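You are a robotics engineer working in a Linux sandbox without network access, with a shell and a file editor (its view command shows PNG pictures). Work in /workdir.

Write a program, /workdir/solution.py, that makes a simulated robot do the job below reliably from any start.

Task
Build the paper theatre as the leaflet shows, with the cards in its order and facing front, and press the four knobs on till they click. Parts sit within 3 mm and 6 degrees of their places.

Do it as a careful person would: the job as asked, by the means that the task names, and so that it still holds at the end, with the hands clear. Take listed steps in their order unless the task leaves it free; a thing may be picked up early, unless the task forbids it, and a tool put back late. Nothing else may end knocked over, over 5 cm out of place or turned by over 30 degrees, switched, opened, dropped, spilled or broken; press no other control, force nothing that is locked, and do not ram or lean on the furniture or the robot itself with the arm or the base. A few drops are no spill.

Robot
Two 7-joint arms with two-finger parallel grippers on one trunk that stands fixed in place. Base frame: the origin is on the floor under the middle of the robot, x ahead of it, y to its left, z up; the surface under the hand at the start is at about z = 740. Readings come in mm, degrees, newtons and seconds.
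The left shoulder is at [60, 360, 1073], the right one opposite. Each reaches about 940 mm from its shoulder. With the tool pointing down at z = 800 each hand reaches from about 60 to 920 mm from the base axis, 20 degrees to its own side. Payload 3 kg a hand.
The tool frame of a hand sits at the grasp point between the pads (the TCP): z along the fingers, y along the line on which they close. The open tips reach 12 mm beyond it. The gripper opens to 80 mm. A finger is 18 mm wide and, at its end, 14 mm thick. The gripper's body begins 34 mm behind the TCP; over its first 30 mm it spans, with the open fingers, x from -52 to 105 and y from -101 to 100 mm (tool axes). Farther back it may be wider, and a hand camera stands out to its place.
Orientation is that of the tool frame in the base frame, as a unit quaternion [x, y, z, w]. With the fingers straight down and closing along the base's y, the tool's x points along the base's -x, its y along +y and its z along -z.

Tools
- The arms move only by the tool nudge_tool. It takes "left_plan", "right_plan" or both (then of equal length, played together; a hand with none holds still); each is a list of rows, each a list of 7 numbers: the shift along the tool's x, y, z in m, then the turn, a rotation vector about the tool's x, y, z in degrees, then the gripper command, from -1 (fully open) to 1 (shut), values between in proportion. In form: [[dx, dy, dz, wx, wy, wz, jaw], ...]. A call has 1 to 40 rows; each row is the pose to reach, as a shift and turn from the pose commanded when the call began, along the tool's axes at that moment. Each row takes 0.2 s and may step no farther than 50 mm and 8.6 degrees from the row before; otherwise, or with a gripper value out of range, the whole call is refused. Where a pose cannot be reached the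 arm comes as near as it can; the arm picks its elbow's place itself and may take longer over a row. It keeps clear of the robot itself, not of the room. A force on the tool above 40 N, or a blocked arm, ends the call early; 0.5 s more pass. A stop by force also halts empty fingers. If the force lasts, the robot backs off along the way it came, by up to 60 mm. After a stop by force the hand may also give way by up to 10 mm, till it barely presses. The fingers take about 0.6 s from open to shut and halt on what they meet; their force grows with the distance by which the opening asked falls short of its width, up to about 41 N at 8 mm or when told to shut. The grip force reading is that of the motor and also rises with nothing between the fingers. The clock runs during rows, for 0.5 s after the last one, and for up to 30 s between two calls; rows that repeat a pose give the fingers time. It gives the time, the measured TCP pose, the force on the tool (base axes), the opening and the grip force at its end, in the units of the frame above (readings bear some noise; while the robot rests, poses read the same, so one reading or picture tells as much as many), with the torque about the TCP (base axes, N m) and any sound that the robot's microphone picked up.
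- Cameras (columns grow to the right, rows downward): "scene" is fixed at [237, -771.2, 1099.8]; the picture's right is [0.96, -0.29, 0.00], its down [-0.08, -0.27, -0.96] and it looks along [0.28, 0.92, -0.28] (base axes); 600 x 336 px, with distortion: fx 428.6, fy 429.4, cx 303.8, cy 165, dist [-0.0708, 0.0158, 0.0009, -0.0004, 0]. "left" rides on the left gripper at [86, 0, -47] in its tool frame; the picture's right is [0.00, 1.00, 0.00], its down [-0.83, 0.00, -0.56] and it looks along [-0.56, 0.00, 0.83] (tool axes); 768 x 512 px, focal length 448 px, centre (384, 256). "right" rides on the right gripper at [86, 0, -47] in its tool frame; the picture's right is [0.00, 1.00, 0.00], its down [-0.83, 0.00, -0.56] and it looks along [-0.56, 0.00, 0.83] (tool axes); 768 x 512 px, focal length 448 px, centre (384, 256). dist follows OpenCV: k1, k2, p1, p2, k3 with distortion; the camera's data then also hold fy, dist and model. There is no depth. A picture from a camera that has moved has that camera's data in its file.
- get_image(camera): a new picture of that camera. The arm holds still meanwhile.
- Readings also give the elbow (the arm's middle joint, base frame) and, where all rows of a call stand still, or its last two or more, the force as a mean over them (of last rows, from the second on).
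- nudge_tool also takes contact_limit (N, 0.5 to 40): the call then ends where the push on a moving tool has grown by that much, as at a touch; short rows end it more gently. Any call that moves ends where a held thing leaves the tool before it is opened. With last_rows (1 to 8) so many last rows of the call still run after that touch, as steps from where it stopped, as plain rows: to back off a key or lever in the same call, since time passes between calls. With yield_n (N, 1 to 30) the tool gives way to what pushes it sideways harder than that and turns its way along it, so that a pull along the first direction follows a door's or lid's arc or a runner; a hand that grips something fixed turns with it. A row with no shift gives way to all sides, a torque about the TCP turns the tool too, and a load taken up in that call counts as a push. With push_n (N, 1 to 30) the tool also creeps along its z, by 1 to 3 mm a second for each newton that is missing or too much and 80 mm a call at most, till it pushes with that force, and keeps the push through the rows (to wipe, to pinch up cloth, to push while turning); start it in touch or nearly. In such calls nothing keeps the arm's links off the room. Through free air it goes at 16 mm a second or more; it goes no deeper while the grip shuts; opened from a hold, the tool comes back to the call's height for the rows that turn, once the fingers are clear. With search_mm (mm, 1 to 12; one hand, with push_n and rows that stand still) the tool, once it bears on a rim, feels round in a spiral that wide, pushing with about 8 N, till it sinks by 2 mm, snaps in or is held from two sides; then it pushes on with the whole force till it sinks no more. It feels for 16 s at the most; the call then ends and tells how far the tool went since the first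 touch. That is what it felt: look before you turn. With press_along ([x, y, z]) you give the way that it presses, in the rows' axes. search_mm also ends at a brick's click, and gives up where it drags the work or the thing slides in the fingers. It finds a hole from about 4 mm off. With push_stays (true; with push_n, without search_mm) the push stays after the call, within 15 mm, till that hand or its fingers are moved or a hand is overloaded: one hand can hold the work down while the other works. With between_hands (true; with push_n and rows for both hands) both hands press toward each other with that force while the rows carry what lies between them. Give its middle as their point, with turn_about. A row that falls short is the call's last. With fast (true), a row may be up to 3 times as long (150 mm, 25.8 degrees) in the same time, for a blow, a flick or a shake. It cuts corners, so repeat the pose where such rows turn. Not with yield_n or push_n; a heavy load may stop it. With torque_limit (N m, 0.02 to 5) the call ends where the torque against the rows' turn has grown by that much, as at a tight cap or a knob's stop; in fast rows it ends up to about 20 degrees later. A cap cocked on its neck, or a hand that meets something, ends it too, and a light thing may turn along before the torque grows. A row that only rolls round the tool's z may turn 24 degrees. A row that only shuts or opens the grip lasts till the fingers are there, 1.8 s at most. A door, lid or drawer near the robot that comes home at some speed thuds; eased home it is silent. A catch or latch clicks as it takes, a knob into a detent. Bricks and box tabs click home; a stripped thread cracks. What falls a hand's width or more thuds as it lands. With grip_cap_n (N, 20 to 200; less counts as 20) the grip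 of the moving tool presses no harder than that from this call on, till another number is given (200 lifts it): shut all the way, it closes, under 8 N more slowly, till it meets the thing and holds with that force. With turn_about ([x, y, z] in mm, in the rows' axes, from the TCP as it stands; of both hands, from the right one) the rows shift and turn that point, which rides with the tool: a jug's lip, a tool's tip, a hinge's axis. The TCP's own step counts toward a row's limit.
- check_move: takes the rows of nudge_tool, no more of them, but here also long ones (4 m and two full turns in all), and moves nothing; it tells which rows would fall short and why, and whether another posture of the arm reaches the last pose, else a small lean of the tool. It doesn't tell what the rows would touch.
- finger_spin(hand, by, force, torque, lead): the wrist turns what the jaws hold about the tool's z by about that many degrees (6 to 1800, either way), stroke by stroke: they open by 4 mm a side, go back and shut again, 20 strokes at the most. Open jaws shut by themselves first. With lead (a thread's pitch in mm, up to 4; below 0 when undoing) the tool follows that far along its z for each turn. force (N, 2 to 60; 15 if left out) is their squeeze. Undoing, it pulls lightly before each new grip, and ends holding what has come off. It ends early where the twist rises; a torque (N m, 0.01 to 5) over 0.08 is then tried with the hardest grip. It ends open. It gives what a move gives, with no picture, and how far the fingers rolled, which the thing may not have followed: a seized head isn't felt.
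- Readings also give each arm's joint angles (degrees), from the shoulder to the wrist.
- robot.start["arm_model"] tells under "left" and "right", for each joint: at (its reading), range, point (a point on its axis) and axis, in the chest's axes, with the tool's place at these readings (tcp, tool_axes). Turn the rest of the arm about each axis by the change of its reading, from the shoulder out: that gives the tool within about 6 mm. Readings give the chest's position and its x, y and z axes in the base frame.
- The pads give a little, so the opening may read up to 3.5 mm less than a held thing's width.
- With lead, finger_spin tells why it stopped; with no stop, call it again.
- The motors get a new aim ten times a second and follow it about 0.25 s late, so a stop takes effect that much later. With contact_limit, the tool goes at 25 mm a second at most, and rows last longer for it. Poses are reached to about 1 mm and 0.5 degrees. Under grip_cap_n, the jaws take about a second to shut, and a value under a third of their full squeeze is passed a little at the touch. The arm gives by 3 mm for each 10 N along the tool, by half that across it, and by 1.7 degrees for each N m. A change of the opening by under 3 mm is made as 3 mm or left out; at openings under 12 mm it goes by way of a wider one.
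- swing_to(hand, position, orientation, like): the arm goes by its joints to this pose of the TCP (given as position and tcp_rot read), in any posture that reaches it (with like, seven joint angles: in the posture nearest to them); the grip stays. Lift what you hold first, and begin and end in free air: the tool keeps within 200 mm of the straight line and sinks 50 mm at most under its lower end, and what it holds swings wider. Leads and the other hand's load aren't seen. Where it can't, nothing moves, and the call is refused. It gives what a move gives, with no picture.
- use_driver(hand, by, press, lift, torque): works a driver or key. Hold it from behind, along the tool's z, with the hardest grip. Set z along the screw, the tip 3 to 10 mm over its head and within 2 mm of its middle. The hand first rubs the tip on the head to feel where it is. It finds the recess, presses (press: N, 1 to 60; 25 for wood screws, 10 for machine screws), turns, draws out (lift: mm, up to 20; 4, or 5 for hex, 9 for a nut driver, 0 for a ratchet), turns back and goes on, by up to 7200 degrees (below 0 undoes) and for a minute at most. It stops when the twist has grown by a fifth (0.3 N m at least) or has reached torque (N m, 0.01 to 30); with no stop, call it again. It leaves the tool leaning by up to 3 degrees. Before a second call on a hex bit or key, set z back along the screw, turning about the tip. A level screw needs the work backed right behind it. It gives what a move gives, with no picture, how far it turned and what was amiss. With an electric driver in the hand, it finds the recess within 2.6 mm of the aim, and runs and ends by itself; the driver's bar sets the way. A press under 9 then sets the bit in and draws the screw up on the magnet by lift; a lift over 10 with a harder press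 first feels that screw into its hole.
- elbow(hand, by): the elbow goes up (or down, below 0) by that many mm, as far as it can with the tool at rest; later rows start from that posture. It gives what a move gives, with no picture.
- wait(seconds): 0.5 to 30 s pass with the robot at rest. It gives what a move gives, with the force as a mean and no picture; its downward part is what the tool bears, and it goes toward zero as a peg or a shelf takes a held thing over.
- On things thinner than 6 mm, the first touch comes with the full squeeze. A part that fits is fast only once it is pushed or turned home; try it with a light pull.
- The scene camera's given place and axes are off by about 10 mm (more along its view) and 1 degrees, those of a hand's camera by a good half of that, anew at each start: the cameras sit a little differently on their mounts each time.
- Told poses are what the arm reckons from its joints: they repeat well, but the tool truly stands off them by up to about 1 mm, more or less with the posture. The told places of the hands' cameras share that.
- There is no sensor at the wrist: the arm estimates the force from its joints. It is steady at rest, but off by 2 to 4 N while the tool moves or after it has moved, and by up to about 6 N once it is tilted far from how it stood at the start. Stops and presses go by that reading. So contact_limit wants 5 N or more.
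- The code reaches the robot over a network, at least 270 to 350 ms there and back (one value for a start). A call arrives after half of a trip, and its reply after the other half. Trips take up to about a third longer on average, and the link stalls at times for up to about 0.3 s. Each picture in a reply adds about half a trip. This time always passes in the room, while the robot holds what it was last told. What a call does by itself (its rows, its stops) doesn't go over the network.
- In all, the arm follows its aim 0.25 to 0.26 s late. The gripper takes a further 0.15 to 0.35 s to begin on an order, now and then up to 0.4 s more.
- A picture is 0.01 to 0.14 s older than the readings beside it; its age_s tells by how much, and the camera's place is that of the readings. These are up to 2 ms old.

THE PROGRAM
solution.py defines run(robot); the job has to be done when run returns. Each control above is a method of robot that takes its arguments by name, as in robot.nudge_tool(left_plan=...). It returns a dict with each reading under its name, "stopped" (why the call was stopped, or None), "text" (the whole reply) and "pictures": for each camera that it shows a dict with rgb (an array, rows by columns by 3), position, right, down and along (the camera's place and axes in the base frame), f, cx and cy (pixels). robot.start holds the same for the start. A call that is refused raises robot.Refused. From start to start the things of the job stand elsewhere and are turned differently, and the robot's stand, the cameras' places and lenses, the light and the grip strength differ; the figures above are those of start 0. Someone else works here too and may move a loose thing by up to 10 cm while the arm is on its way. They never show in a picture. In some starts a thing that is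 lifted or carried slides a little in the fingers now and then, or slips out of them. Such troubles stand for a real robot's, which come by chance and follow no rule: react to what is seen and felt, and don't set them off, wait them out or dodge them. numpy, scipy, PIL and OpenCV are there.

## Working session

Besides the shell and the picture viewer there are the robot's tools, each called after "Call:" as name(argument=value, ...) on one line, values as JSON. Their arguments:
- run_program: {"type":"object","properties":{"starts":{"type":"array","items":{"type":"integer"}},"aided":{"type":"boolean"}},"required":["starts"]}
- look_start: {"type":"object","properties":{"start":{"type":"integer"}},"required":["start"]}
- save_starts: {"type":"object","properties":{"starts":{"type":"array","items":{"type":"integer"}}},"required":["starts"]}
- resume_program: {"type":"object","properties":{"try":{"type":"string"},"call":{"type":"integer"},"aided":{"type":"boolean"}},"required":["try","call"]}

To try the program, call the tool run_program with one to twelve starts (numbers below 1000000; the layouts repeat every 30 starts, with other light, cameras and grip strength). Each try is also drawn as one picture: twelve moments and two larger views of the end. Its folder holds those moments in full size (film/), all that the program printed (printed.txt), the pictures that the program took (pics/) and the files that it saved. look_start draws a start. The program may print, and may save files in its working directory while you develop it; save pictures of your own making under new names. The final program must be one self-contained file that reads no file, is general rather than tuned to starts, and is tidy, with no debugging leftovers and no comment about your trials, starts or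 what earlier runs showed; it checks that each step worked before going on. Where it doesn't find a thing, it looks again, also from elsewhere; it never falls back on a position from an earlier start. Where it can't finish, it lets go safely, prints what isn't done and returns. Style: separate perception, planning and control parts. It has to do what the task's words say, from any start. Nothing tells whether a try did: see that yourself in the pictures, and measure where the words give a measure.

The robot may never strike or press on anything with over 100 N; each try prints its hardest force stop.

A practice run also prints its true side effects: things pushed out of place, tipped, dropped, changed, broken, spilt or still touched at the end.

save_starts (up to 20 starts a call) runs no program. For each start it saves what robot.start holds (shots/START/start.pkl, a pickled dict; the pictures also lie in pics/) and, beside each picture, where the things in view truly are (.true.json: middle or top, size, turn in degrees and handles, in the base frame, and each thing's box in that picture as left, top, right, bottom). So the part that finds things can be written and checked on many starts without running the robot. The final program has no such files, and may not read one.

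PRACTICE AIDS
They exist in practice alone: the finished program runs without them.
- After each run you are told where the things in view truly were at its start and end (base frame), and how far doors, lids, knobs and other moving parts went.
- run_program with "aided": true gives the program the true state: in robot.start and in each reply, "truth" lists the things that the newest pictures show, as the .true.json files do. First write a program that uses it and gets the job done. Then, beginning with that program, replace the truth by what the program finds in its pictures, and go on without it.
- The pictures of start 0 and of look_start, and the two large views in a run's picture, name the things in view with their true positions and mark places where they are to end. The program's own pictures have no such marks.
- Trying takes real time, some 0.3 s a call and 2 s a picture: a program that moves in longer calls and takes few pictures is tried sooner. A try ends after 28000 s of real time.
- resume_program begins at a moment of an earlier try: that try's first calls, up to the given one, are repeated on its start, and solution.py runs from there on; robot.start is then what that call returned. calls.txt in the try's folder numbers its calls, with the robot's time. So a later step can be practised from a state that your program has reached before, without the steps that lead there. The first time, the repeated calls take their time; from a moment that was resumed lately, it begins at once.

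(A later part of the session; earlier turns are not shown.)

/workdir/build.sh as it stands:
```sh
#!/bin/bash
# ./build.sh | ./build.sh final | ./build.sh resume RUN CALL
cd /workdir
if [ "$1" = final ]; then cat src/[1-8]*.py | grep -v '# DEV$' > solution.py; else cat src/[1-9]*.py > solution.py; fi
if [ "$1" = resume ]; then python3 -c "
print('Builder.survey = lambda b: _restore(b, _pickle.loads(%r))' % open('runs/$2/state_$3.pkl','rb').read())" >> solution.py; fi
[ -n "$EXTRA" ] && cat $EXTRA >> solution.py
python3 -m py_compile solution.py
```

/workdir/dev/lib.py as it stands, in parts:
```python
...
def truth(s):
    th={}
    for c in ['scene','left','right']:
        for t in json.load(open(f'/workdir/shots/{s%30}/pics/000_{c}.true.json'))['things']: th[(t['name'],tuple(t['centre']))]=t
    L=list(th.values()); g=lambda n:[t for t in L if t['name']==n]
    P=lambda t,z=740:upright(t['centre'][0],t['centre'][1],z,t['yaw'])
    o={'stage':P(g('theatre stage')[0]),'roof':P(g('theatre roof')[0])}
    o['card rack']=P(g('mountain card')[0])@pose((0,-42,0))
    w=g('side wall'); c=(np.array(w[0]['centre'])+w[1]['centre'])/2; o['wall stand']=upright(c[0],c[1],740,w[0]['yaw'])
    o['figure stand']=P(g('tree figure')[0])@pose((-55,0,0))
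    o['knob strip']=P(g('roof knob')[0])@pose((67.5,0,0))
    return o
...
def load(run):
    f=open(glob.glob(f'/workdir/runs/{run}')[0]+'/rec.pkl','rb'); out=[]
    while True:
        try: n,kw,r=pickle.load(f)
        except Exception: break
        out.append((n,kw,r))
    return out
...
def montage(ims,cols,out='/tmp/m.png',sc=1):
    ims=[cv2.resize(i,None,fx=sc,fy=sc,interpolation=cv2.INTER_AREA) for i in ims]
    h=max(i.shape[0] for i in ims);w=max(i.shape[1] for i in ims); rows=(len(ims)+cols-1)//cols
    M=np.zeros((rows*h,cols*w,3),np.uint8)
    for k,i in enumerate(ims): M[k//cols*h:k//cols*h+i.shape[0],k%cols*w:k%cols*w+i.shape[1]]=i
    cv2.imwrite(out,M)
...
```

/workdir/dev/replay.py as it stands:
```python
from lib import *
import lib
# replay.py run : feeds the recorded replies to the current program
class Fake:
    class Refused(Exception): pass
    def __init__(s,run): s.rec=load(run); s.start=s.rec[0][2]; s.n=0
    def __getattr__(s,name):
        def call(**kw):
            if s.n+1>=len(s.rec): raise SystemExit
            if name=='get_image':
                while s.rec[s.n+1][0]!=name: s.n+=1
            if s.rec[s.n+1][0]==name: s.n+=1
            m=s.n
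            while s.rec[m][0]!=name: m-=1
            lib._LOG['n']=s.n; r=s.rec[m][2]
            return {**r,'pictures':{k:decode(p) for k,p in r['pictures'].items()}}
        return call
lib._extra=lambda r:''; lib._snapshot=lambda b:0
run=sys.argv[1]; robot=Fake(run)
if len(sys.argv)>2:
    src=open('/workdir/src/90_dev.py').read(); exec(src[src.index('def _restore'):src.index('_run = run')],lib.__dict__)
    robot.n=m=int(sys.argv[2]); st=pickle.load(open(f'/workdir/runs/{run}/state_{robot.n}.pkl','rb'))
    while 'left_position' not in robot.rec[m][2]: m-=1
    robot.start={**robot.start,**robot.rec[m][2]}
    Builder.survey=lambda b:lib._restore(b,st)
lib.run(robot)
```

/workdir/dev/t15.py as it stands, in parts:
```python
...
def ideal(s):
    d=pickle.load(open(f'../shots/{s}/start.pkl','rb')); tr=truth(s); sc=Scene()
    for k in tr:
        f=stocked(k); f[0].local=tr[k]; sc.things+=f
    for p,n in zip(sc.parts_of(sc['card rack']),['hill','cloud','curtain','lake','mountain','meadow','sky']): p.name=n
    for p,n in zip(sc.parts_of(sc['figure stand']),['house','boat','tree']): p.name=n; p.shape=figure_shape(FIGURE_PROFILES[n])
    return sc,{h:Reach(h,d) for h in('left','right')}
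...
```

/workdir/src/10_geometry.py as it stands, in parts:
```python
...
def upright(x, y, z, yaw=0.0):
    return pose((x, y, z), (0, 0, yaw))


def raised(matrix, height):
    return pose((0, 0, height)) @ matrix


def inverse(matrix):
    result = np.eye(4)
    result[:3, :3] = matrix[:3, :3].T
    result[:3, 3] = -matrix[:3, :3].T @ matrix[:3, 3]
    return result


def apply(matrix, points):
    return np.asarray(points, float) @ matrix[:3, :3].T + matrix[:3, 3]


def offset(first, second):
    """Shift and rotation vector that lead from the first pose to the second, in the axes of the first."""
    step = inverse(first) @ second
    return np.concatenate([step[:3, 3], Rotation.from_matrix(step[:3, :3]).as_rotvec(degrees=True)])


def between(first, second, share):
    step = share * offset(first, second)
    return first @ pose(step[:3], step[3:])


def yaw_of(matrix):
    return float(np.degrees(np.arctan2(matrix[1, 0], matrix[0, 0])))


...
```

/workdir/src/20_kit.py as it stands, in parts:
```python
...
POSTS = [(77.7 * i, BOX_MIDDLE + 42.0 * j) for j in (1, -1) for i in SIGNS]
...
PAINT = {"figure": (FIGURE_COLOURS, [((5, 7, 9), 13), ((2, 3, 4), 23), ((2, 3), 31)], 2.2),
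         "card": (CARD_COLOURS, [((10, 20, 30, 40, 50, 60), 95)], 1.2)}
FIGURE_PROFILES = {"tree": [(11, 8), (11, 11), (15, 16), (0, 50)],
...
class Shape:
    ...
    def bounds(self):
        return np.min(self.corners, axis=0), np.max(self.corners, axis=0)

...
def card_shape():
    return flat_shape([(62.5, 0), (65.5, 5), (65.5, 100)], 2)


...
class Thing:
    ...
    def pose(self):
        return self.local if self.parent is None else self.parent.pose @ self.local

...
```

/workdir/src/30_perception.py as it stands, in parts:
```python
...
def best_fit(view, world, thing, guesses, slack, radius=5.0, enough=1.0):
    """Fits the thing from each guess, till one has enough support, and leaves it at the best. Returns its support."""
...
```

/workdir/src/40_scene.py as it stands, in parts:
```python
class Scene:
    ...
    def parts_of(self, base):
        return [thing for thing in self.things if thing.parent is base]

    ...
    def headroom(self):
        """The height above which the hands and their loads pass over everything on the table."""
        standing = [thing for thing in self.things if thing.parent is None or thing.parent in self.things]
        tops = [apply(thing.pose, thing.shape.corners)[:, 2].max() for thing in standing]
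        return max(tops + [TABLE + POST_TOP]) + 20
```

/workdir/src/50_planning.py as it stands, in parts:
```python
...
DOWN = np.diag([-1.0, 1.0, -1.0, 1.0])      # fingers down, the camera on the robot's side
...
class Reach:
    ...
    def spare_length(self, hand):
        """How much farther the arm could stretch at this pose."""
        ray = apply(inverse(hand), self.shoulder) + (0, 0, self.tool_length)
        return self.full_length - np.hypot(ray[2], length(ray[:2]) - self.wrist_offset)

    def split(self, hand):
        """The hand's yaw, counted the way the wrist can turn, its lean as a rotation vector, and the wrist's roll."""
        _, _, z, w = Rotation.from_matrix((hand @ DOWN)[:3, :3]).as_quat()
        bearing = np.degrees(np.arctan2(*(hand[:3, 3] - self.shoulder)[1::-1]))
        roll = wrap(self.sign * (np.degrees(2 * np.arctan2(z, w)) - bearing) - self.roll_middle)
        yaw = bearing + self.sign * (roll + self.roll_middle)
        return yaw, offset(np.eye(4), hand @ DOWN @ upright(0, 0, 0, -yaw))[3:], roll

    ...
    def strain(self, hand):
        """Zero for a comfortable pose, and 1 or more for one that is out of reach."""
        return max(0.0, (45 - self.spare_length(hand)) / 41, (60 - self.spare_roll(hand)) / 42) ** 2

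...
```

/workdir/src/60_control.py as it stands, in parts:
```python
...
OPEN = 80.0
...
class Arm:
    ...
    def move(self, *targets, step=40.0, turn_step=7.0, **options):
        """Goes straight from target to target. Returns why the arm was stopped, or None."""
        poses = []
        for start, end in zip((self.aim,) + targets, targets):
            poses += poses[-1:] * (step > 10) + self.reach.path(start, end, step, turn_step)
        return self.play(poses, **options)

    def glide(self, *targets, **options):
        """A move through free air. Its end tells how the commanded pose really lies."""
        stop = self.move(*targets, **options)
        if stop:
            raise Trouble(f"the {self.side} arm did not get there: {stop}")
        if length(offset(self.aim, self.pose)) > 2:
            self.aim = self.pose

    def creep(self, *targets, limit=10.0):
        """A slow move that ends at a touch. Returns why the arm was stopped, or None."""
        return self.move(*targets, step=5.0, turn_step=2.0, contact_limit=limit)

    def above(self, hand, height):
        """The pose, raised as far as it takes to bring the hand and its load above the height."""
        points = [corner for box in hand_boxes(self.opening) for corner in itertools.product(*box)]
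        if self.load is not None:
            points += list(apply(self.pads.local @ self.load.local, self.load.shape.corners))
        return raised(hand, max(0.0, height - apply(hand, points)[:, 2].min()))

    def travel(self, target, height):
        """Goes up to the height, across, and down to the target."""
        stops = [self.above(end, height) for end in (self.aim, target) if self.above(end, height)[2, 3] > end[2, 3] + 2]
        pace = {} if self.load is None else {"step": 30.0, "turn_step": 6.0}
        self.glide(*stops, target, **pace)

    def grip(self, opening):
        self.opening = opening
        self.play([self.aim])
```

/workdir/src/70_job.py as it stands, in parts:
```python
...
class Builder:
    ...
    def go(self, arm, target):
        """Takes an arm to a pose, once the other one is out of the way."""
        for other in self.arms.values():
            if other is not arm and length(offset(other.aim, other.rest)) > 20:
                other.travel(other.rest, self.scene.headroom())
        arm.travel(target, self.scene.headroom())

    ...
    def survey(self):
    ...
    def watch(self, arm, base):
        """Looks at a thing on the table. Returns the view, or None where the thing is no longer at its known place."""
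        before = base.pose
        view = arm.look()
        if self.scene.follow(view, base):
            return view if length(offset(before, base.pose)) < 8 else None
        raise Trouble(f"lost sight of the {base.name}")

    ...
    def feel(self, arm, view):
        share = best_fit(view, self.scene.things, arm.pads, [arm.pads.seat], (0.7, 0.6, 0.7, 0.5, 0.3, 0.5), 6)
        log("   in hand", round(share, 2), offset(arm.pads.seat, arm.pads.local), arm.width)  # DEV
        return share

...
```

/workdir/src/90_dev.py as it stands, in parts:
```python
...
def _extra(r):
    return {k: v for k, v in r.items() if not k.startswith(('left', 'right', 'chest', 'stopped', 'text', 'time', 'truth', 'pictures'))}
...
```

```bash
cd /workdir && python3 - <<'E'
p='src/20_kit.py'; s=open(p).read()
s=s.replace("(65.5, 100)], 2)","(65.5, 100)], 2.4)").replace("95)], 1.2)","95)], 1.4)"); open(p,'w').write(s)
p='src/70_job.py'; s=open(p).read()
s=s.replace('''        share = best_fit(view, self.scene.things, arm.pads, [arm.pads.seat], (0.7, 0.6, 0.7, 0.5, 0.3, 0.5), 6)
''','''        guesses = [arm.pads.seat @ pose(turn=(lean, 0, 0)) for lean in (0, -0.7, 0.7, -1.4, 1.4)]
        share = best_fit(view, self.scene.things, arm.pads, guesses, (0.7, 0.6, 0.7, 0.5, 0.3, 0.5), 6, enough=0.9)
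''')
open(p,'w').write(s)
E
ls runs/012_start9/state*; sed -n 209,214p runs/012_start9/calls.txt | cut -c1-150; ./build.sh resume 012_start9 211;  LV=1 python3 dev/replay.py 012_start9 118 2>&1 | grep -e calib -e 'in hand' -e focus -e 'follow [cfw]' -e Err -e line| sed 's/  */ /g' | cut -c1-110
```

```text
runs/012_start9/state_103.pkl
runs/012_start9/state_118.pkl
runs/012_start9/state_134.pkl
runs/012_start9/state_149.pkl
runs/012_start9/state_164.pkl
runs/012_start9/state_180.pkl
runs/012_start9/state_196.pkl
runs/012_start9/state_211.pkl
runs/012_start9/state_34.pkl
runs/012_start9/state_52.pkl
runs/012_start9/state_70.pkl
runs/012_start9/state_88.pkl
209 395.1 s nudge_tool
210 396.9 s nudge_tool
211 397.2 s get_image
212 399.9 s nudge_tool
213 400.2 s get_image
214 401.9 s nudge_tool
[121] follow card rack [ 0.57 192.43 0.25 18.65] [-0.19 0.28 0.93 -0.02 -0.3 -0.43]
[123] follow card rack [ 0.95 150.82 0.96 17.94] [-0.06 0.44 -0.27 0.12 -0.05 0.05]
[123] focus 0.9 [-0.09 0.94 0.02 1.84 0.04 -0.01]
[128] in hand 0.93 [-0.21 -0.27 -0.12 -0.02 0.05 0.08] 1.7
[130] in hand 0.94 [-0.07 -0.23 -0.11 0.01 0.14 0.03] 1.7
[136] follow card rack [ 0.62 211.55 0.88 10.93] [ 0.85 1.03 -1.27 0.14 0.05 -0.13]
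[138] follow card rack [ 0.58 185.98 0.46 13.6 ] [ 0.09 0.1 0.24 -0.21 -0. -0.29]
[138] focus 0.92 [-0.44 -0.63 0.11 -2.47 0.02 0.35]
[143] in hand 0.9 [-0.46 -0.18 -0.4 0.03 0.09 0.01] 1.7
[145] in hand 0.9 [-0.45 -0.2 -0.46 0.02 0.1 0.02] 1.7
[151] follow card rack [ 0.86 199.97 0.79 22.03] [-1.01 -1.33 0.97 0.05 -0.1 0.34]
[153] follow card rack [ 0.82 196.09 0.45 21.9 ] [-0.08 0.15 0.11 0.06 0.02 0.02]
[153] focus 0.93 [ 0.11 1.13 -0.09 -0.01 -0.09 -0.06]
[158] in hand 0.96 [-0.06 -0.26 -0.14 -0.02 0.07 0.07] 1.7
[160] in hand 0.9 [-0.04 -0.25 -0.15 -0.01 0.07 0.05] 1.7
[167] follow card rack [ 0.81 128.38 0.39 20.13] [-0.46 0.18 -0.13 0.08 0. 0.03]
[169] follow card rack [ 0.94 100.77 1. 20.13] [ 0.02 0.16 -0.09 -0.04 0.04 0.02]
[169] focus 0.88 [-0.23 -0.84 -0.02 -1.93 -0.01 0.04]
[174] in hand 0.89 [ 0.05 -0.05 -0.19 -0.02 0.04 0.02] 2.0
[176] in hand 0.89 [ 0.03 -0.04 -0.13 -0.01 0.04 0.01] 2.0
[183] follow card rack [ 0.64 161.11 0.55 35.72] [ 0.74 -0.27 -1.94 -0.08 -0.05 -0.13]
[185] follow card rack [ 0.68 152.33 0.65 23.17] [-0.01 -0.09 0.77 -0.04 0.02 -0.01]
[185] focus 0.8 [-0.23 -0.08 0. -1.79 -0. 0.06]
[190] in hand 0.95 [ 0.25 -0.22 -0.42 0.02 0.04 0.03] 1.7
[192] in hand 0.95 [ 0.22 -0.23 -0.37 0.01 0.04 0.05] 1.7
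[198] follow card rack [ 0.43 109.03 0.35 23.04] [ 0.13 -0.01 0.84 0.03 0.05 -0.24]
[200] follow card rack [ 0.9 83.76 1. 24.25] [-0.08 0.28 -0.4 -0.02 -0.02 0.03]
[200] focus 0.96 [ 0.02 1.09 -0.1 1.9 0.01 -0.05]
[205] in hand 0.96 [-0.13 -0.24 -0.14 0.01 0. 0.04] 2.0
[207] in hand 0.91 [-0.12 -0.23 -0.17 0.01 -0. 0.04] 2.0
[213] follow card rack [ 0.6 78.71 0.96 32.51] [ 1.72 0.67 -1.33 0.14 -0.02 0.09]
[215] follow card rack [ 0.35 79.86 0.95 27.5 ] [-1.24 0.6 0.69 0.07 -0.11 0.12]
[215] focus 0.85 [-0.08 -1.01 0.04 -2.39 0.01 -0. ]
[220] in hand 0.97 [ 0.13 -0.21 0.08 0.02 -0.04 0.01] 1.7
[222] in hand 0.96 [ 0.12 -0.22 0.09 0.01 -0.03 0.02] 1.7
```

Call:
resume_program(try="012_start9", call=211, aided=true)

```text
start 9: the program ran to its end; ended at 575 s after 97 calls; force stops 0; side effects: none; picture: runs/013_start9/film.png
truly, at the start (base frame, mm): theatre stage middle [618.0, 5.0, 809.0], turned -89.0 degrees; side wall middle [712.0, -257.0, 801.0], turned -94.0 degrees; side wall middle [707.0, -326.0, 801.0], turned 86.0 degrees; sky card middle [733.0, 242.0, 795.0], turned -89.0 degrees; cloud card middle [527.0, 238.0, 795.0], turned -89.0 degrees; mountain card middle [651.0, 240.0, 795.0], turned -89.0 degrees; hill card middle [485.0, 237.0, 795.0], turned -89.0 degrees; lake card middle [611.0, 239.0, 795.0], turned -89.0 degrees; meadow card middle [691.0, 241.0, 795.0], turned -89.0 degrees; curtain card middle [569.0, 238.0, 795.0], turned -89.0 degrees; theatre roof middle [558.0, -263.0, 760.0], turned -95.0 degrees; tree figure middle [474.0, 3.0, 771.0], turned -85.0 degrees; house figure middle [465.0, 113.0, 767.0], turned -85.0 degrees; boat figure middle [470.0, 58.0, 769.0], turned -85.0 degrees; roof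 knob middle [436.0, -163.0, 759.0], turned -86.0 degrees; roof knob middle [439.0, -208.0, 759.0], turned -86.0 degrees
truly, at the end (base frame, mm): theatre stage middle [618.0, 5.0, 809.0], turned -90.0 degrees; side wall middle [634.0, 73.0, 804.0], turned -90.0 degrees; side wall middle [635.0, -63.0, 804.0], turned 90.0 degrees; sky card middle [680.0, 5.0, 808.0], turned -90.0 degrees; cloud card middle [665.0, 5.0, 808.0], turned -90.0 degrees; mountain card middle [650.0, 5.0, 808.0], turned -90.0 degrees; hill card middle [635.0, 6.0, 808.0], turned -90.0 degrees; lake card middle [620.0, 4.0, 808.0], turned -90.0 degrees; meadow card middle [604.0, 4.0, 808.0], turned -90.0 degrees; curtain card middle [589.0, 5.0, 808.0], turned -90.0 degrees; theatre roof middle [634.0, 5.0, 880.0], turned -90.0 degrees; tree figure middle [556.0, 57.0, 775.0], turned -89.0 degrees; house figure middle [556.0, 5.0, 771.0], turned -90.0 degrees; boat figure middle [557.0, -47.0, 773.0], turned -90.0 degrees; roof knob middle [676.0, 83.0, 877.0], turned -61.0 degrees; roof knob middle [677.0, -72.0, 877.0], turned -30.0 degrees
real 192 cpu 9
```

```bash
cd /workdir && cut -c1-150 runs/013_start9/log.txt | sed 's/  */ /g'
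```

```text
[0] PICK curtain left 0.75 [ 0. 0. -100. 0. 0. 0.]
[2] follow card rack [ 0.54 73.36 0.6 32.7 ] [ 1.5 0.36 -1.11 0.27 0.04 0.19]
[4] follow card rack [ 0.79 78.4 0.96 26.03] [-0.63 0.1 0.25 0.05 -0.2 0.07]
[4] focus 0.81 [-0.04 -0.16 -0.03 -2.39 -0. -0.08]
[6] gripped 1.7 28.0 [-1. 0.3 1.3] [ 0.09 0.34 -0.08 -0.17 -0.01 0.01]
[9] follow stage [ 0.78 381.74 1. 40.53] [ 0.51 -0.5 -0.61 0.06 -0.14 0.04]
[9] in hand 0.95 [-0.02 -0.17 -0.45 0.03 0.2 -0.01] 1.7
[9] at [ 0.18 -1.37 143.04 0.12 0.28 -0.22]
[11] follow stage [ 0.78 414.93 0.96 45.03] [-0.38 0.31 -0.14 0.01 0.07 0.02]
[11] in hand 0.96 [-0.02 -0.18 -0.42 0.02 0.22 0. ] 1.7
[11] at [ -0.54 0.05 110.52 0.1 0.26 -0.24]
[11] walls -66.5 66.49999999999997
[12] lowered [ 0.34 0.05 14.98 0.12 -0.05 0.03] [-0.4 -0.2 0.3] False {}
[15] follow stage [ 0.76 484.98 0.98 57.33] [-0.11 0.12 0.52 0.07 0.05 0.04]
[15] VERIFY curtain 0.94 [-0.02 -0.18 0.02 -0.01 -0.01 -0. ]
[15] PICK roof right 0.0 [ 0. 0. -25. -0. -0. -180.]
[18] follow roof [ 0.92 140.97 0.93 140.97] [-0.57 -0. 0.34 -0.07 -0. -0.03]
[20] follow roof [ 0.93 133.47 0.95 133.47] [ 0.22 0.08 0.36 -0.05 0.01 -0. ]
[22] gripped 13.9 28.1 [0.9 2.6 0.5] [ 0.04 0.13 -0.52 0.02 0.1 -0.06]
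[25] follow stage [ 0.85 158.49 0.97 19.47] [ 0.4 -0.14 0.01 -0.03 -0.12 0.11]
[25] in hand 0.84 [-0.06 -0. -0.04 0.01 0.09 -0.01] 13.9
[25] at [ 0.3 0.3 57.47 0.07 -0.01 -0.1 ]
[27] follow stage [ 0.82 142.89 0.99 12.25] [-0.08 -0.1 -0.03 -0.01 -0.04 0. ]
[27] in hand 0.84 [-0.06 -0.01 -0.01 -0. 0.12 -0.01] 13.9
[27] at [ 0.31 0.26 26.58 0.05 0.01 -0.12]
[28] lowered [ 0.33 0.49 0.54 0.1 -0.04 -0.19] [-0.2 1.7 1. ] False {}
[31] follow stage [ 0.88 321.66 0.88 19.82] [-0. 0.22 -0.22 -0.11 0.01 -0.04]
[31] VERIFY roof 0.94 [-0.01 0.07 -0.1 0.11 0.03 -0.05]
[31] PICK knob left 1.49 [ 0. 0. -15. 0. 0. 0.]
[34] follow knob strip [ 0.89 81.51 1. 31.51] [-0.29 0.07 -0.96 -0.01 0.03 -0.07]
[36] follow knob strip [ 0.77 69.43 0.87 22.8 ] [ 0.1 0.08 0.04 -0. -0.07 0.03]
[36] focus 0.9 [-0.08 -0.04 0.41 -0.25 -0.04 0. ]
[38] gripped 16.2 28.0 [-1.2 -1.3 1.4] [-0.15 0.25 -0.33 -0.35 0.15 -0.09]
[41] follow stage [ 0.82 377.46 0.69 56.91] [ 0.25 0.12 0.09 0.01 -0.03 -0.21]
[41] in hand 0.84 [-0.33 -0.27 -0.04 0.08 -0.06 0.01] 16.2
[41] at [-0.05 -0.46 52.34 -0.15 -0.03 0.29]
[43] follow stage [ 0.8 279.85 0.77 55.61] [-0.5 0.13 -0.25 0.02 0.11 -0. ]
[43] in hand 0.85 [-0.36 -0.04 0.02 1.34 -0.09 0.01] 16.2
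[43] at [-0.13 -0.37 19.35 -1.49 -0.14 0.28]
[44] lowered [ 0.35 0.01 1.9 0.23 0.16 -0.2 ] [-2. -0.3 3.9] False {}
[45] lowered [ 1.1 0.23 -1.4 0.34 -0.04 -0.2 ] [-5.8 3.1 16.3] False {'heard': 'snap'}
[48] follow stage [ 0.64 377.96 0.69 54.43] [ 0.45 0.05 0.33 0.34 -0.09 -0.01]
[48] VERIFY knob 0.75 [0.1 0.72 0.23 0.17 0.11 0. ]
[48] PICK knob right 1.18 [ 0. 0. -15. 0. 0. -90.]
[51] follow knob strip [ 0.89 64.08 0.84 29.08] [-0.17 -0.17 0.38 -0. -0. 0.2 ]
[53] follow knob strip [ 0.78 91.22 0.25 22.32] [-0.15 0.91 -0.48 0.01 -0.05 -0.19]
[53] focus 0.92 [ 0.61 -0.69 1.69 -0.28 -0.08 0. ]
[55] gripped 16.2 27.7 [ 0.1 -1.1 0. ] [-0.24 -0.15 0.18 -0.2 -0.19 0.13]
[58] follow stage [ 0.67 395.81 0.59 55.16] [-0.25 -0.43 -0.25 -0.11 -0. -0.09]
[58] in hand 0.89 [ 0.3 -0.17 0.15 0.04 0. 0. ] 16.2
[58] at [ 1.24 -0.47 52.13 -0.02 -0.24 -0.1 ]
[60] follow stage [ 0.66 312.2 0.63 56.07] [-0.32 0.2 0.37 0. 0.14 -0.1 ]
[60] in hand 0.89 [ 0.06 -0.08 0.4 -0.08 -0.03 0. ] 16.2
[60] at [ 0.02 -0.06 18.68 -0.13 -0.18 -0.04]
[61] lowered [ 0.36 0.8 1.98 0.3 0.32 -0.16] [-2.8 1.9 4. ] False {}
[62] lowered [ 0.48 1.15 -0.63 0.6 0.15 -0.16] [-2.8 1.4 16.7] False {'heard': 'snap'}
[65] follow stage [ 0.67 385.99 0.57 53.4 ] [ 0.38 -0.17 -0.26 -0.01 -0.16 0.2 ]
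[65] VERIFY knob 0.9 [ 0.26 0.39 1.11 -0.23 0.03 -0. ]
[65] PICK knob right 1.2 [ 0. 0. -15. 0. 0. -90.]
[67] follow knob strip [ 0.84 52.08 0.78 29.08] [ 0.07 -0.68 -0.49 0.02 -0.02 -0.14]
[69] follow knob strip [ 0.84 77.54 0.66 28.65] [-0.34 0.42 0.44 -0.02 -0.01 0.07]
[69] focus 0.92 [ 0.84 -0.44 1.34 -0.27 0.06 0. ]
[71] gripped 16.2 28.3 [-0.1 2.7 0.9] [-0.08 0.39 -0.52 -0.21 -0.07 0.06]
[74] follow stage [ 0.65 281.27 0.78 21.86] [ 0.15 0.22 0.12 0.08 -0.05 0.38]
[74] in hand 0.89 [ 0.1 0.01 -0.1 0.7 -0. -0.01] 16.2
[74] at [-0.29 -0.16 53.63 0.32 -0.79 -0.44]
[76] follow stage [ 0.65 251.55 0.75 18.72] [-0.06 0.02 -0.64 -0.09 0.1 0.04]
[76] in hand 0.89 [ 0.03 -0.09 -0.04 0.09 0.01 -0. ] 16.2
[76] at [-0.7 0.27 19.82 -0.13 0.34 -0. ]
[77] lowered [ 0.16 0.23 2.09 -0.06 0.27 -0.01] [-1.3 1.4 3. ] True {}
[78] lowered [ 0.69 0.6 -1.61 0.26 -0.22 -0.01] [-4. -1.5 17.5] False {'heard': 'snap'}
[81] follow stage [ 0.64 287.19 1. 17.86] [-0.06 -0.34 0.32 -0.15 -0.2 -0.09]
[81] VERIFY knob 0.9 [ 0.12 0.12 0.7 -0.09 0.03 0. ]
[81] PICK knob right 1.29 [ 0. 0. -15. -0. -0. -180.]
[83] follow knob strip [ 0.96 44.8 1. 32.8 ] [-0.02 -0.59 -0.48 0.02 -0.02 0.03]
[85] follow knob strip [ 0.86 48.47 0.78 23.53] [ 0.27 -0.03 1.22 -0.02 0.04 0.07]
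[85] focus 0.93 [ 1.17 -0.1 1.2 -0.06 0.12 0. ]
[87] gripped 16.2 28.3 [-1.9 1.2 3.5] [ 0.06 -0.02 -0.31 -0.07 -0.23 -0.15]
[90] follow stage [ 0.69 357.21 0.67 70.75] [ 0.03 -0.33 -0.56 0.04 -0.03 -0.21]
[90] in hand 0.88 [ 0.2 -0.01 -0.06 0.73 0. 0. ] 16.2
[90] at [ 0.4 0.84 52.17 0.72 0.07 0.21]
[92] follow stage [ 0.71 248.59 0.72 62.4 ] [-0.04 0.29 0.35 0.07 0.13 -0.04]
[92] in hand 0.88 [-0. -0.03 0.05 0.16 -0.01 -0.02] 16.2
[92] at [-0.41 0.13 19.3 -0.39 0.06 0.24]
[93] lowered [ 0.21 0.05 1.56 0.18 0.05 -0.3 ] [-1.1 0. 5.7] False {'heard': 'snap'}
[94] lowered [-0.3 -0.12 -2.44 0.26 0.13 -0.3 ] [-6.4 -2.7 15. ] False {}
[97] follow stage [ 0.73 410.85 0.76 67.91] [-0.16 -0.61 -0.27 -0.15 -0.15 -0.01]
[97] VERIFY knob 0.9 [-0.02 0.1 0.68 0.03 -0.18 -0. ]
```

View /workdir/runs/013_start9/film.png

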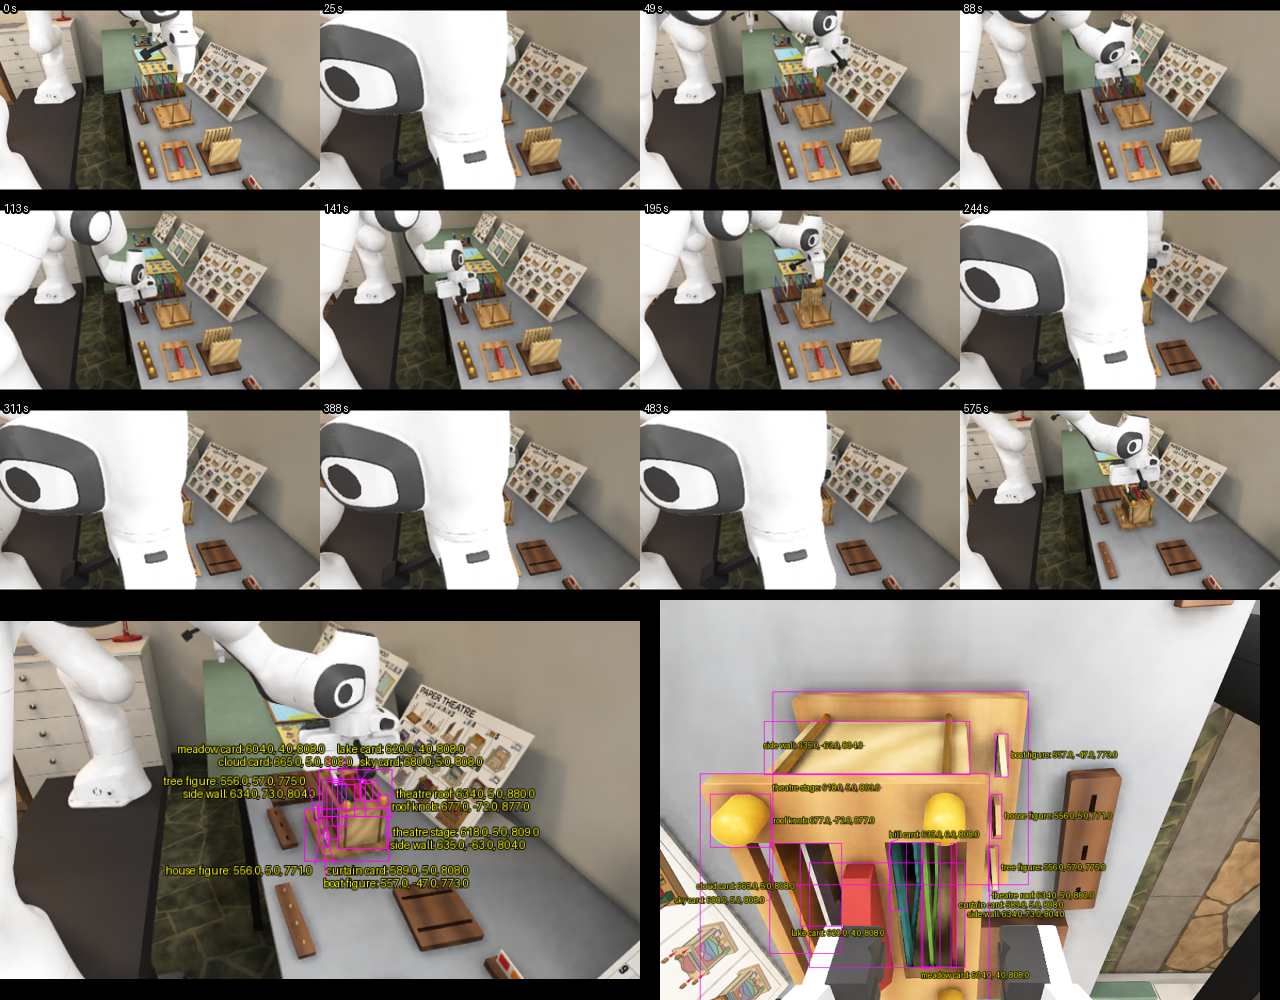

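```bash
cd /workdir && mkdir -p bak && cp -r src bak/src_013 && cat dev/t15.py && time python3 dev/t15.py | cut -c1-220
```

```text
from lib import *
def ideal(s):
    d=pickle.load(open(f'../shots/{s}/start.pkl','rb')); tr=truth(s); sc=Scene()
    for k in tr:
        f=stocked(k); f[0].local=tr[k]; sc.things+=f
    for p,n in zip(sc.parts_of(sc['card rack']),['hill','cloud','curtain','lake','mountain','meadow','sky']): p.name=n
    for p,n in zip(sc.parts_of(sc['figure stand']),['house','boat','tree']): p.name=n; p.shape=figure_shape(FIGURE_PROFILES[n])
    return sc,{h:Reach(h,d) for h in('left','right')}
if __name__=='__main__':
  for s in range(30):
    sc,R=ideal(s); out=[]; t0=time.time()
    for name,seats in building_steps():
        plan,part=min(((plan_transfer(sc,R,p,seats),p) for p in sc.things if p.name==name and p.parent is not sc['stage']),key=lambda x:x[0].cost)
        if plan.side is None: out.append('  NONE  ')
        else: out.append(f"{plan.side[0]}{plan.cost:3.1f}{'s' if plan.grasp[0,3] else ' '}{np.degrees(np.arccos(-plan.grasp[2,2])):2.0f} ".replace(' 0 ','   ').replace('0.','.'))
        part.parent=sc['stage']; part.local=seats[0]
    print(f'{s:2}',''.join(out),round(time.time()-t0))Traceback (most recent call last):
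  File "/workdir/dev/t15.py", line 11, in <module>
    sc,R=ideal(s); out=[]; t0=time.time()
         ~~~~~^^^
  File "/workdir/dev/t15.py", line 3, in ideal
    d=pickle.load(open(f'../shots/{s}/start.pkl','rb')); tr=truth(s); sc=Scene()
                  ~~~~^^^^^^^^^^^^^^^^^^^^^^^^^^^^^^^^
FileNotFoundError: [Errno 2] No such file or directory: '../shots/0/start.pkl'

real	0m0.788s
user	0m0.490s
sys	0m0.103s
```

```bash
cd /workdir && sed -i "s#'../shots#'/workdir/shots#" dev/t15.py && python3 dev/t15.py | cut -c1-220; cat > dev/plan_map.py <<'E'
from t15 import *
def draw(sc,s,extra=()):
    im=np.full((300,400,3),255,np.uint8); P=lambda p:np.round(np.column_stack([200-p[:,1]*0.4,300-(p[:,0]-250)*0.4])).astype(np.int32)
    col={'stage':(0,140,255),'roof':(0,0,255),'card rack':(0,160,0),'wall stand':(160,0,160),'knob strip':(0,190,190),'figure stand':(255,0,0)}
    for t in sc.things:
        if t.parent is None:
          for M in [t.pose]+(list(extra) if t.kind=='stage' else []):
            lo,hi=t.shape.bounds(); c=apply(M,[(lo[0],lo[1],0),(hi[0],lo[1],0),(hi[0],hi[1],0),(lo[0],hi[1],0)])
            cv2.polylines(im,[P(c)],True,col[t.kind] if M is t.local else (0,0,0),1)
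            if t.kind in('stage','card rack'): cv2.polylines(im,[P(c[:2])],False,col[t.kind] if M is t.local else (0,0,0),3)
    cv2.putText(im,f"{s} {sc['stage'].pose[:2,3].round()} {yaw_of(sc['stage'].pose):.0f}",(5,20),0,0.6,(0,0,0),2); im[-1]=0; im[:,-1]=0
    return im
if __name__=='__main__': montage([draw(ideal(s)[0],s) for s in range(30)],5,sc=0.85)
E
python3 dev/plan_map.py
```

```text
 0 r1.4 16 r.7      NONE  r.0    r.3s 8 l.7    r1.0    l1.6    r1.0    r1.5s 8 l1.6    r1.2  8 l.0    l1.2    l1.2    r1.5    l1.5     5
 1   NONE  l.7    l1.4 16 r.2  8 r.0    l.6    l1.2    l1.2    l1.3    l1.3    l1.4    l1.4    l.0    r1.2    r1.2    l1.5    l1.5     4
 2 r1.4 16 r.7    r1.4 16 r1.6 24 r.4 16   NONE    NONE    NONE    NONE    NONE  l2.1s 8 l1.5s 8   NONE    NONE    NONE  l1.3    r1.5     1
 3 r1.7 16   NONE  l1.4 16 r.0    r.1    l.9    l1.8    l1.7    l1.9s   l1.7    l1.7    l1.8    r.0    r1.2    r1.2    r1.5    r1.6     4
 4 l1.4 16 l.7    r1.4 16 r.0    r.0    l.1  8 r.7    l.7    l.7    l.7    l.7    l.7    r.0    r1.2    r1.2    l1.5    r1.5     4
 5   NONE  r.7      NONE  r.0    r.0    l.8    l1.7    l1.6    l1.7    l1.6    l1.6    l1.6    r.0    r1.2    r1.2    l1.5    l1.5     4
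 6 l1.4 16 l1.0    r1.4 16 r.4 16 r.4 16   NONE  l1.1  8 l.9s   l.8    l.7    l1.0    l.7    l.4s16 l1.2      NONE  l1.0    r1.5     2
 7 l2.4 16 l.7      NONE  r.4 16 r.0    l.6    l1.3    l1.4    r1.2s 8 l1.4    l1.4    l1.4    l.0    l1.2    r1.2    l1.5    l1.5     4
 8 l1.5 16   NONE    NONE  r.0    r.0    l.0    l.8    l.8    l.8    l.8    l.8    l.8    r.0    r1.2    r1.2    l1.5    r1.5     3
 9 r1.4 16 r.7    r1.4 16 r.0    r.0    l.0    l.7    l.7    r.7    l.7    l.7    l.7    r.0    r1.2    r1.2    l1.5    r1.5     4
10 r1.4 16 r.7    r1.4 16 r.0    r.0    l.0    l.8    l.8    l.8    l.8    l.8    l.8    l.0    l1.2    l1.2    l1.5    l1.5     4
11   NONE  r.7    l2.0 16 r.0    r.0    l1.2s   l1.9s   l1.9s   l1.9s   l1.8    l1.8    l1.8    r.0    r1.2    r1.2    r1.5    r1.5     3
12 r1.4 16 r.7    r1.4 16 r.0    r.0    l.0    l.8    l.8    r.7    l.8    l.8    l.8    r.0    l1.2    r1.2    r1.5    l1.5     4
13 r1.4 16 r.7    l1.5 16 r.0    r.0      NONE    NONE    NONE    NONE    NONE    NONE    NONE  r.0    r1.2    r1.2    r1.5    r1.5     3
14 r1.4 16 r.7    r1.4 16 r.0    r.0    l.0    l.7    l.7    l.7    l.7    l.7    l.7    r.0    l1.2    r1.2    l1.5    l1.5     4
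15 r1.5 16 l.7    l2.4 24 r.0    r.0    l1.3 16 l1.6    l1.6    l1.6    l1.6    l1.6    l1.6    r.0    r1.2    r1.2    r1.5    r1.5     3
16 r1.4 16 r.7    r1.4 16 r.0    r.3  8 l.0    r.7    l.7    r.7    l.7    l.7    r.7    l.0    l1.2    r1.2    r1.5    l1.5     4
17   NONE  r1.4  8 r2.6 24 r.1  8   NONE  l.4  8 l1.2s 8 l1.2s 8 l1.3s 8 l1.6s 8 l2.0s 8   NONE  r.3s 8 r1.2      NONE  r.9      NONE   2
18   NONE  r1.0  8 r1.4 16   NONE  r.6    l.1  8 l.8    l.8    r.7    l.8    l.8    l.8    r.0      NONE  r1.2    l1.0    l1.5     3
19 r1.4 16 r.7    r1.4 16 r.5 16 r.0      NONE  r1.0s   r1.2s 8 r.7    r.9    l1.2    r.7    r.0      NONE  r1.2    l1.0    r1.5     2
20 r1.4 16 r.7      NONE  r.0    r.0    l1.1  8 r.8    l1.2  8 r.8    r1.1s   l1.2s   r.8    r.0    r1.2    r1.2    r1.5    r1.5     3
21 r1.4 16 l.7    l1.4 16 r.0    r.0      NONE    NONE    NONE    NONE    NONE    NONE    NONE  r.0    r1.2    r1.2    r1.5    r1.5     3
22 r1.4 16 l.7    l2.1 24 r.0    r.0    l.0    l.8    l.8    l.8    l.8    l.8    l.8    r.0    r1.2    l1.2    r1.5    r1.5     3
23   NONE    NONE  l1.4 16 r.0    r.8 16 l.9    l1.8    l1.7    l1.8s   l1.7    l1.7    l1.7    l.0    r1.2    l1.2    l1.5    l1.5     3
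24 l1.4 16 r.7    r1.4 16 r.0    r.0    l.6s16 r.7    r.8    r.7    r.7    l.7    r.7    r.0    r1.2    r1.2    r1.5    r1.5     3
25 r1.4 16 r.7    r1.4 16 r.1    r.9    l1.0s16 r.9s   l1.2s 8 r.7    l.8    l.7    l.7    r.0    l1.4    r1.2    l1.5    r1.5     4
26 r1.4 16 r.7    l1.4 16 r.0      NONE  l.1    l.8    l.8    l.8    l.8    l.8    l.8    r.0    r1.2    l1.2    l1.5    l1.5     4
27 r1.8 16 r.7    r1.4 16 r1.0    r.0    l.0    l.8    l.8    r.7    l.8    l.8    l.8    r.0    l1.2    r1.2    l1.5    l1.5     4
28   NONE  l.7    r1.4 16 r.1  8 r.1  8   NONE  r.8      NONE  r.7    l1.6s 8 l1.3s 8 l1.0    r.0      NONE  r1.2    r.9    r1.5     2
29 l1.4 16 r.7    r1.4 16 r.1  8 r.1    l.0    l.7    l.7    l.7    l.7    l.7    l.7    l.0    l1.2      NONE  r.9    r1.5     3
```

View /tmp/m.png

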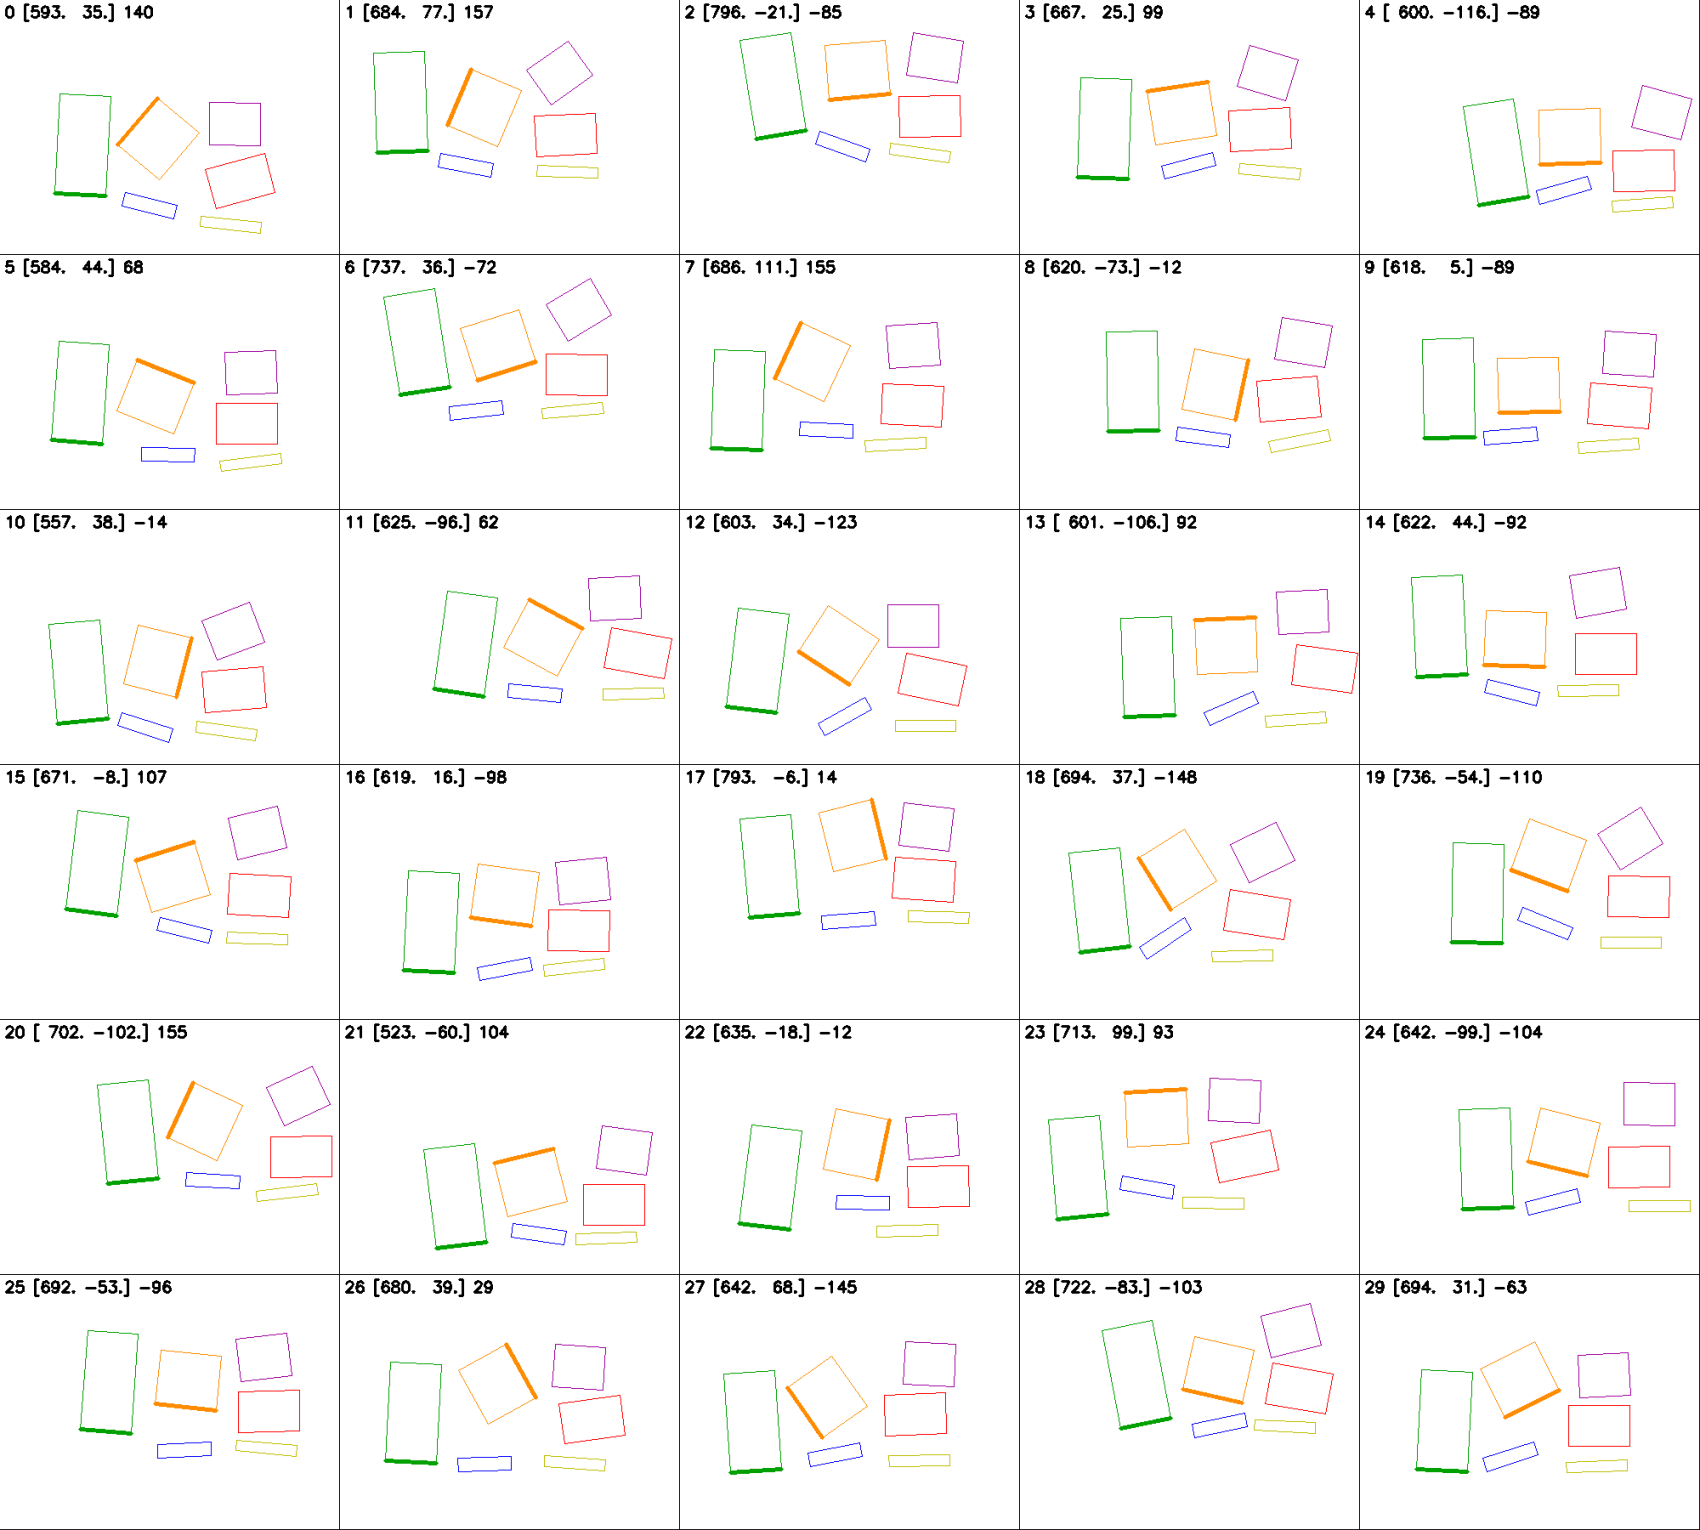

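```bash
cd /workdir && cat > dev/t21.py <<'E'
from t15 import *
d=pickle.load(open('/workdir/shots/0/start.pkl','rb')); print(d['arm_model']['left']['range'])
sc,R=ideal(0); r=R['left']; print(r.shoulder,r.full_length,r.tool_length,r.wrist_offset,r.roll_middle,r.roll_range)
for s in (1,2,6,17,18,19,25,28,29):
    sc,R=ideal(s); o=[]
    def sp(M,hs): return '/'.join(f'{max(r.spare_length(raised(M@DOWN,h)) for r in R.values()):.0f}' for h in hs)
    o.append('sky '+sp(raised(sc['sky'].pose,100),(0,20,115,153)))
    for w in sc.parts_of(sc['wall stand']): o.append('wall '+sp(raised(w.pose,102),(0,20,153)))
    S=sc['stage'].pose
    o.append('| sky '+sp(S@pose((0,61,118)),(15,110,140)))
    for x,y in POSTS: o.append('knob '+sp(S@pose((x,y,143)),(0,20,50)))
    print(s,' '.join(o))
E
python3 dev/t21.py
```

```text
[[-164.0, 164.0], [-99.0, 99.0], [-164.0, 164.0], [6.0, 174.0], [-164.0, 164.0], [-33.0, 179.0], [-209.0, 119.0]]
[  60.   359.8 1073.1] 719.2872732459782 207.06574 88.09573141473167 -45.0 164.0
1 sky 39/39/33/27 wall 60/61/47 wall 35/35/22 | sky 118/109/104 knob 47/46/44 knob 195/194/191 knob 44/43/41 knob 200/199/196
2 sky -15/-14/-20/-26 wall 16/16/3 wall 39/39/26 | sky -61/-67/-72 knob -34/-35/-37 knob -37/-37/-39 knob 40/39/37 knob 45/44/42
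6 sky -6/-5/-11/-17 wall 23/23/11 wall -4/-3/-16 | sky 11/4/-1 knob 62/61/59 knob -22/-23/-25 knob 128/127/124 knob 61/61/58
17 sky 29/29/23/17 wall 24/24/11 wall 47/48/34 | sky 26/19/14 knob 84/84/81 knob -39/-40/-42 knob 75/74/71 knob -78/-79/-81
18 sky 133/133/126/118 wall 116/116/101 wall 97/97/83 | sky 57/49/44 knob 5/4/2 knob 134/133/131 knob 73/73/70 knob 156/155/152
19 sky 87/87/80/74 wall 97/98/83 wall 61/62/48 | sky 21/13/8 knob -31/-32/-34 knob 72/71/68 knob 52/51/49 knob 137/136/133
25 sky 31/31/25/18 wall 102/102/88 wall 102/102/88 | sky 52/44/39 knob 30/29/27 knob 90/89/86 knob 108/108/105 knob 165/164/162
28 sky 14/15/9/3 wall 32/33/20 wall 20/20/7 | sky 39/32/27 knob -3/-4/-6 knob 81/80/78 knob 61/60/58 knob 154/153/151
29 sky 159/159/152/144 wall 137/137/122 wall 150/150/135 | sky 56/48/43 knob 116/115/113 knob 7/6/4 knob 171/170/167 knob 91/90/87
```

```bash
cd /workdir && cat > dev/x_drag.py <<'E'


def _drag(b, base, grasp, change, side, opening=24):
    arm, scene = b.arms[side], b.scene
    arm.opening = OPEN
    b.go(arm, arm.above(raised(base.pose @ grasp, 70), scene.headroom()))
    b.watch(arm, base)
    arm.opening = opening
    arm.glide(raised(base.pose @ grasp, 45), step=20)
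    b.watch(arm, base)
    print('down', arm.creep(base.pose @ grasp))
    arm.grip(0)
    start = base.pose
    print('width', arm.width, arm.force, arm.reply[side + '_grip_force'])
    held = inverse(start) @ arm.aim
    for k in range(3):
        stop = arm.move(*[start @ between(np.eye(4), change, (k + s) / 3) @ held for s in (.25, .5, .75, 1)], step=5, turn_step=2)
        print('  moved', stop, arm.force, arm.reply[side + '_ft_torque'], arm.width, offset(arm.aim, arm.pose), _extra(arm.reply))
    arm.grip(opening)
    arm.glide(arm.above(raised(arm.aim, 120), scene.headroom()), step=20)
    base.local = start @ change
    b.watch(arm, base)
    print('wanted', offset(np.eye(4), change), 'got', offset(start, base.pose))


def _build(b):
    b.survey()
    stage = b.scene['stage']
    def best(base, points):
        return min(((r.strain(base.pose @ g) + abs(r.split(base.pose @ g)[2]) / 1000, s, g) for s, r in b.reaches.items() for g in points), key=lambda o: o[0])
    def post(i, yaws):
        return best(stage, [upright(*POSTS[i], 118, y) @ DOWN for y in yaws])
    if stage.pose[0, 3] < 700:
        _, s, g = post(2, (0, 45, 90)); _drag(b, stage, g, upright(0, 0, 0, 20), s)
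        _, s, g = post(0, (0, -45, -90)); _drag(b, stage, g, upright(0, 0, 0, 25), s)
    else:
        rack = b.scene['card rack']
        _, s, g = best(rack, [b.scene['curtain'].local @ upright(0, 0, 100, y) @ DOWN for y in (0, 180)]); _drag(b, rack, g, upright(-30, -60, 0, -5), s, 18)
        _, s, g = post(2, (0, 45, 90)); _drag(b, stage, g, upright(-20, -75, 0, 0), s)
    for arm in b.arms.values(): arm.travel(arm.rest, 900)
Builder.build = _build
E
EXTRA=dev/x_drag.py ./build.sh
```

```text
(no output)
```

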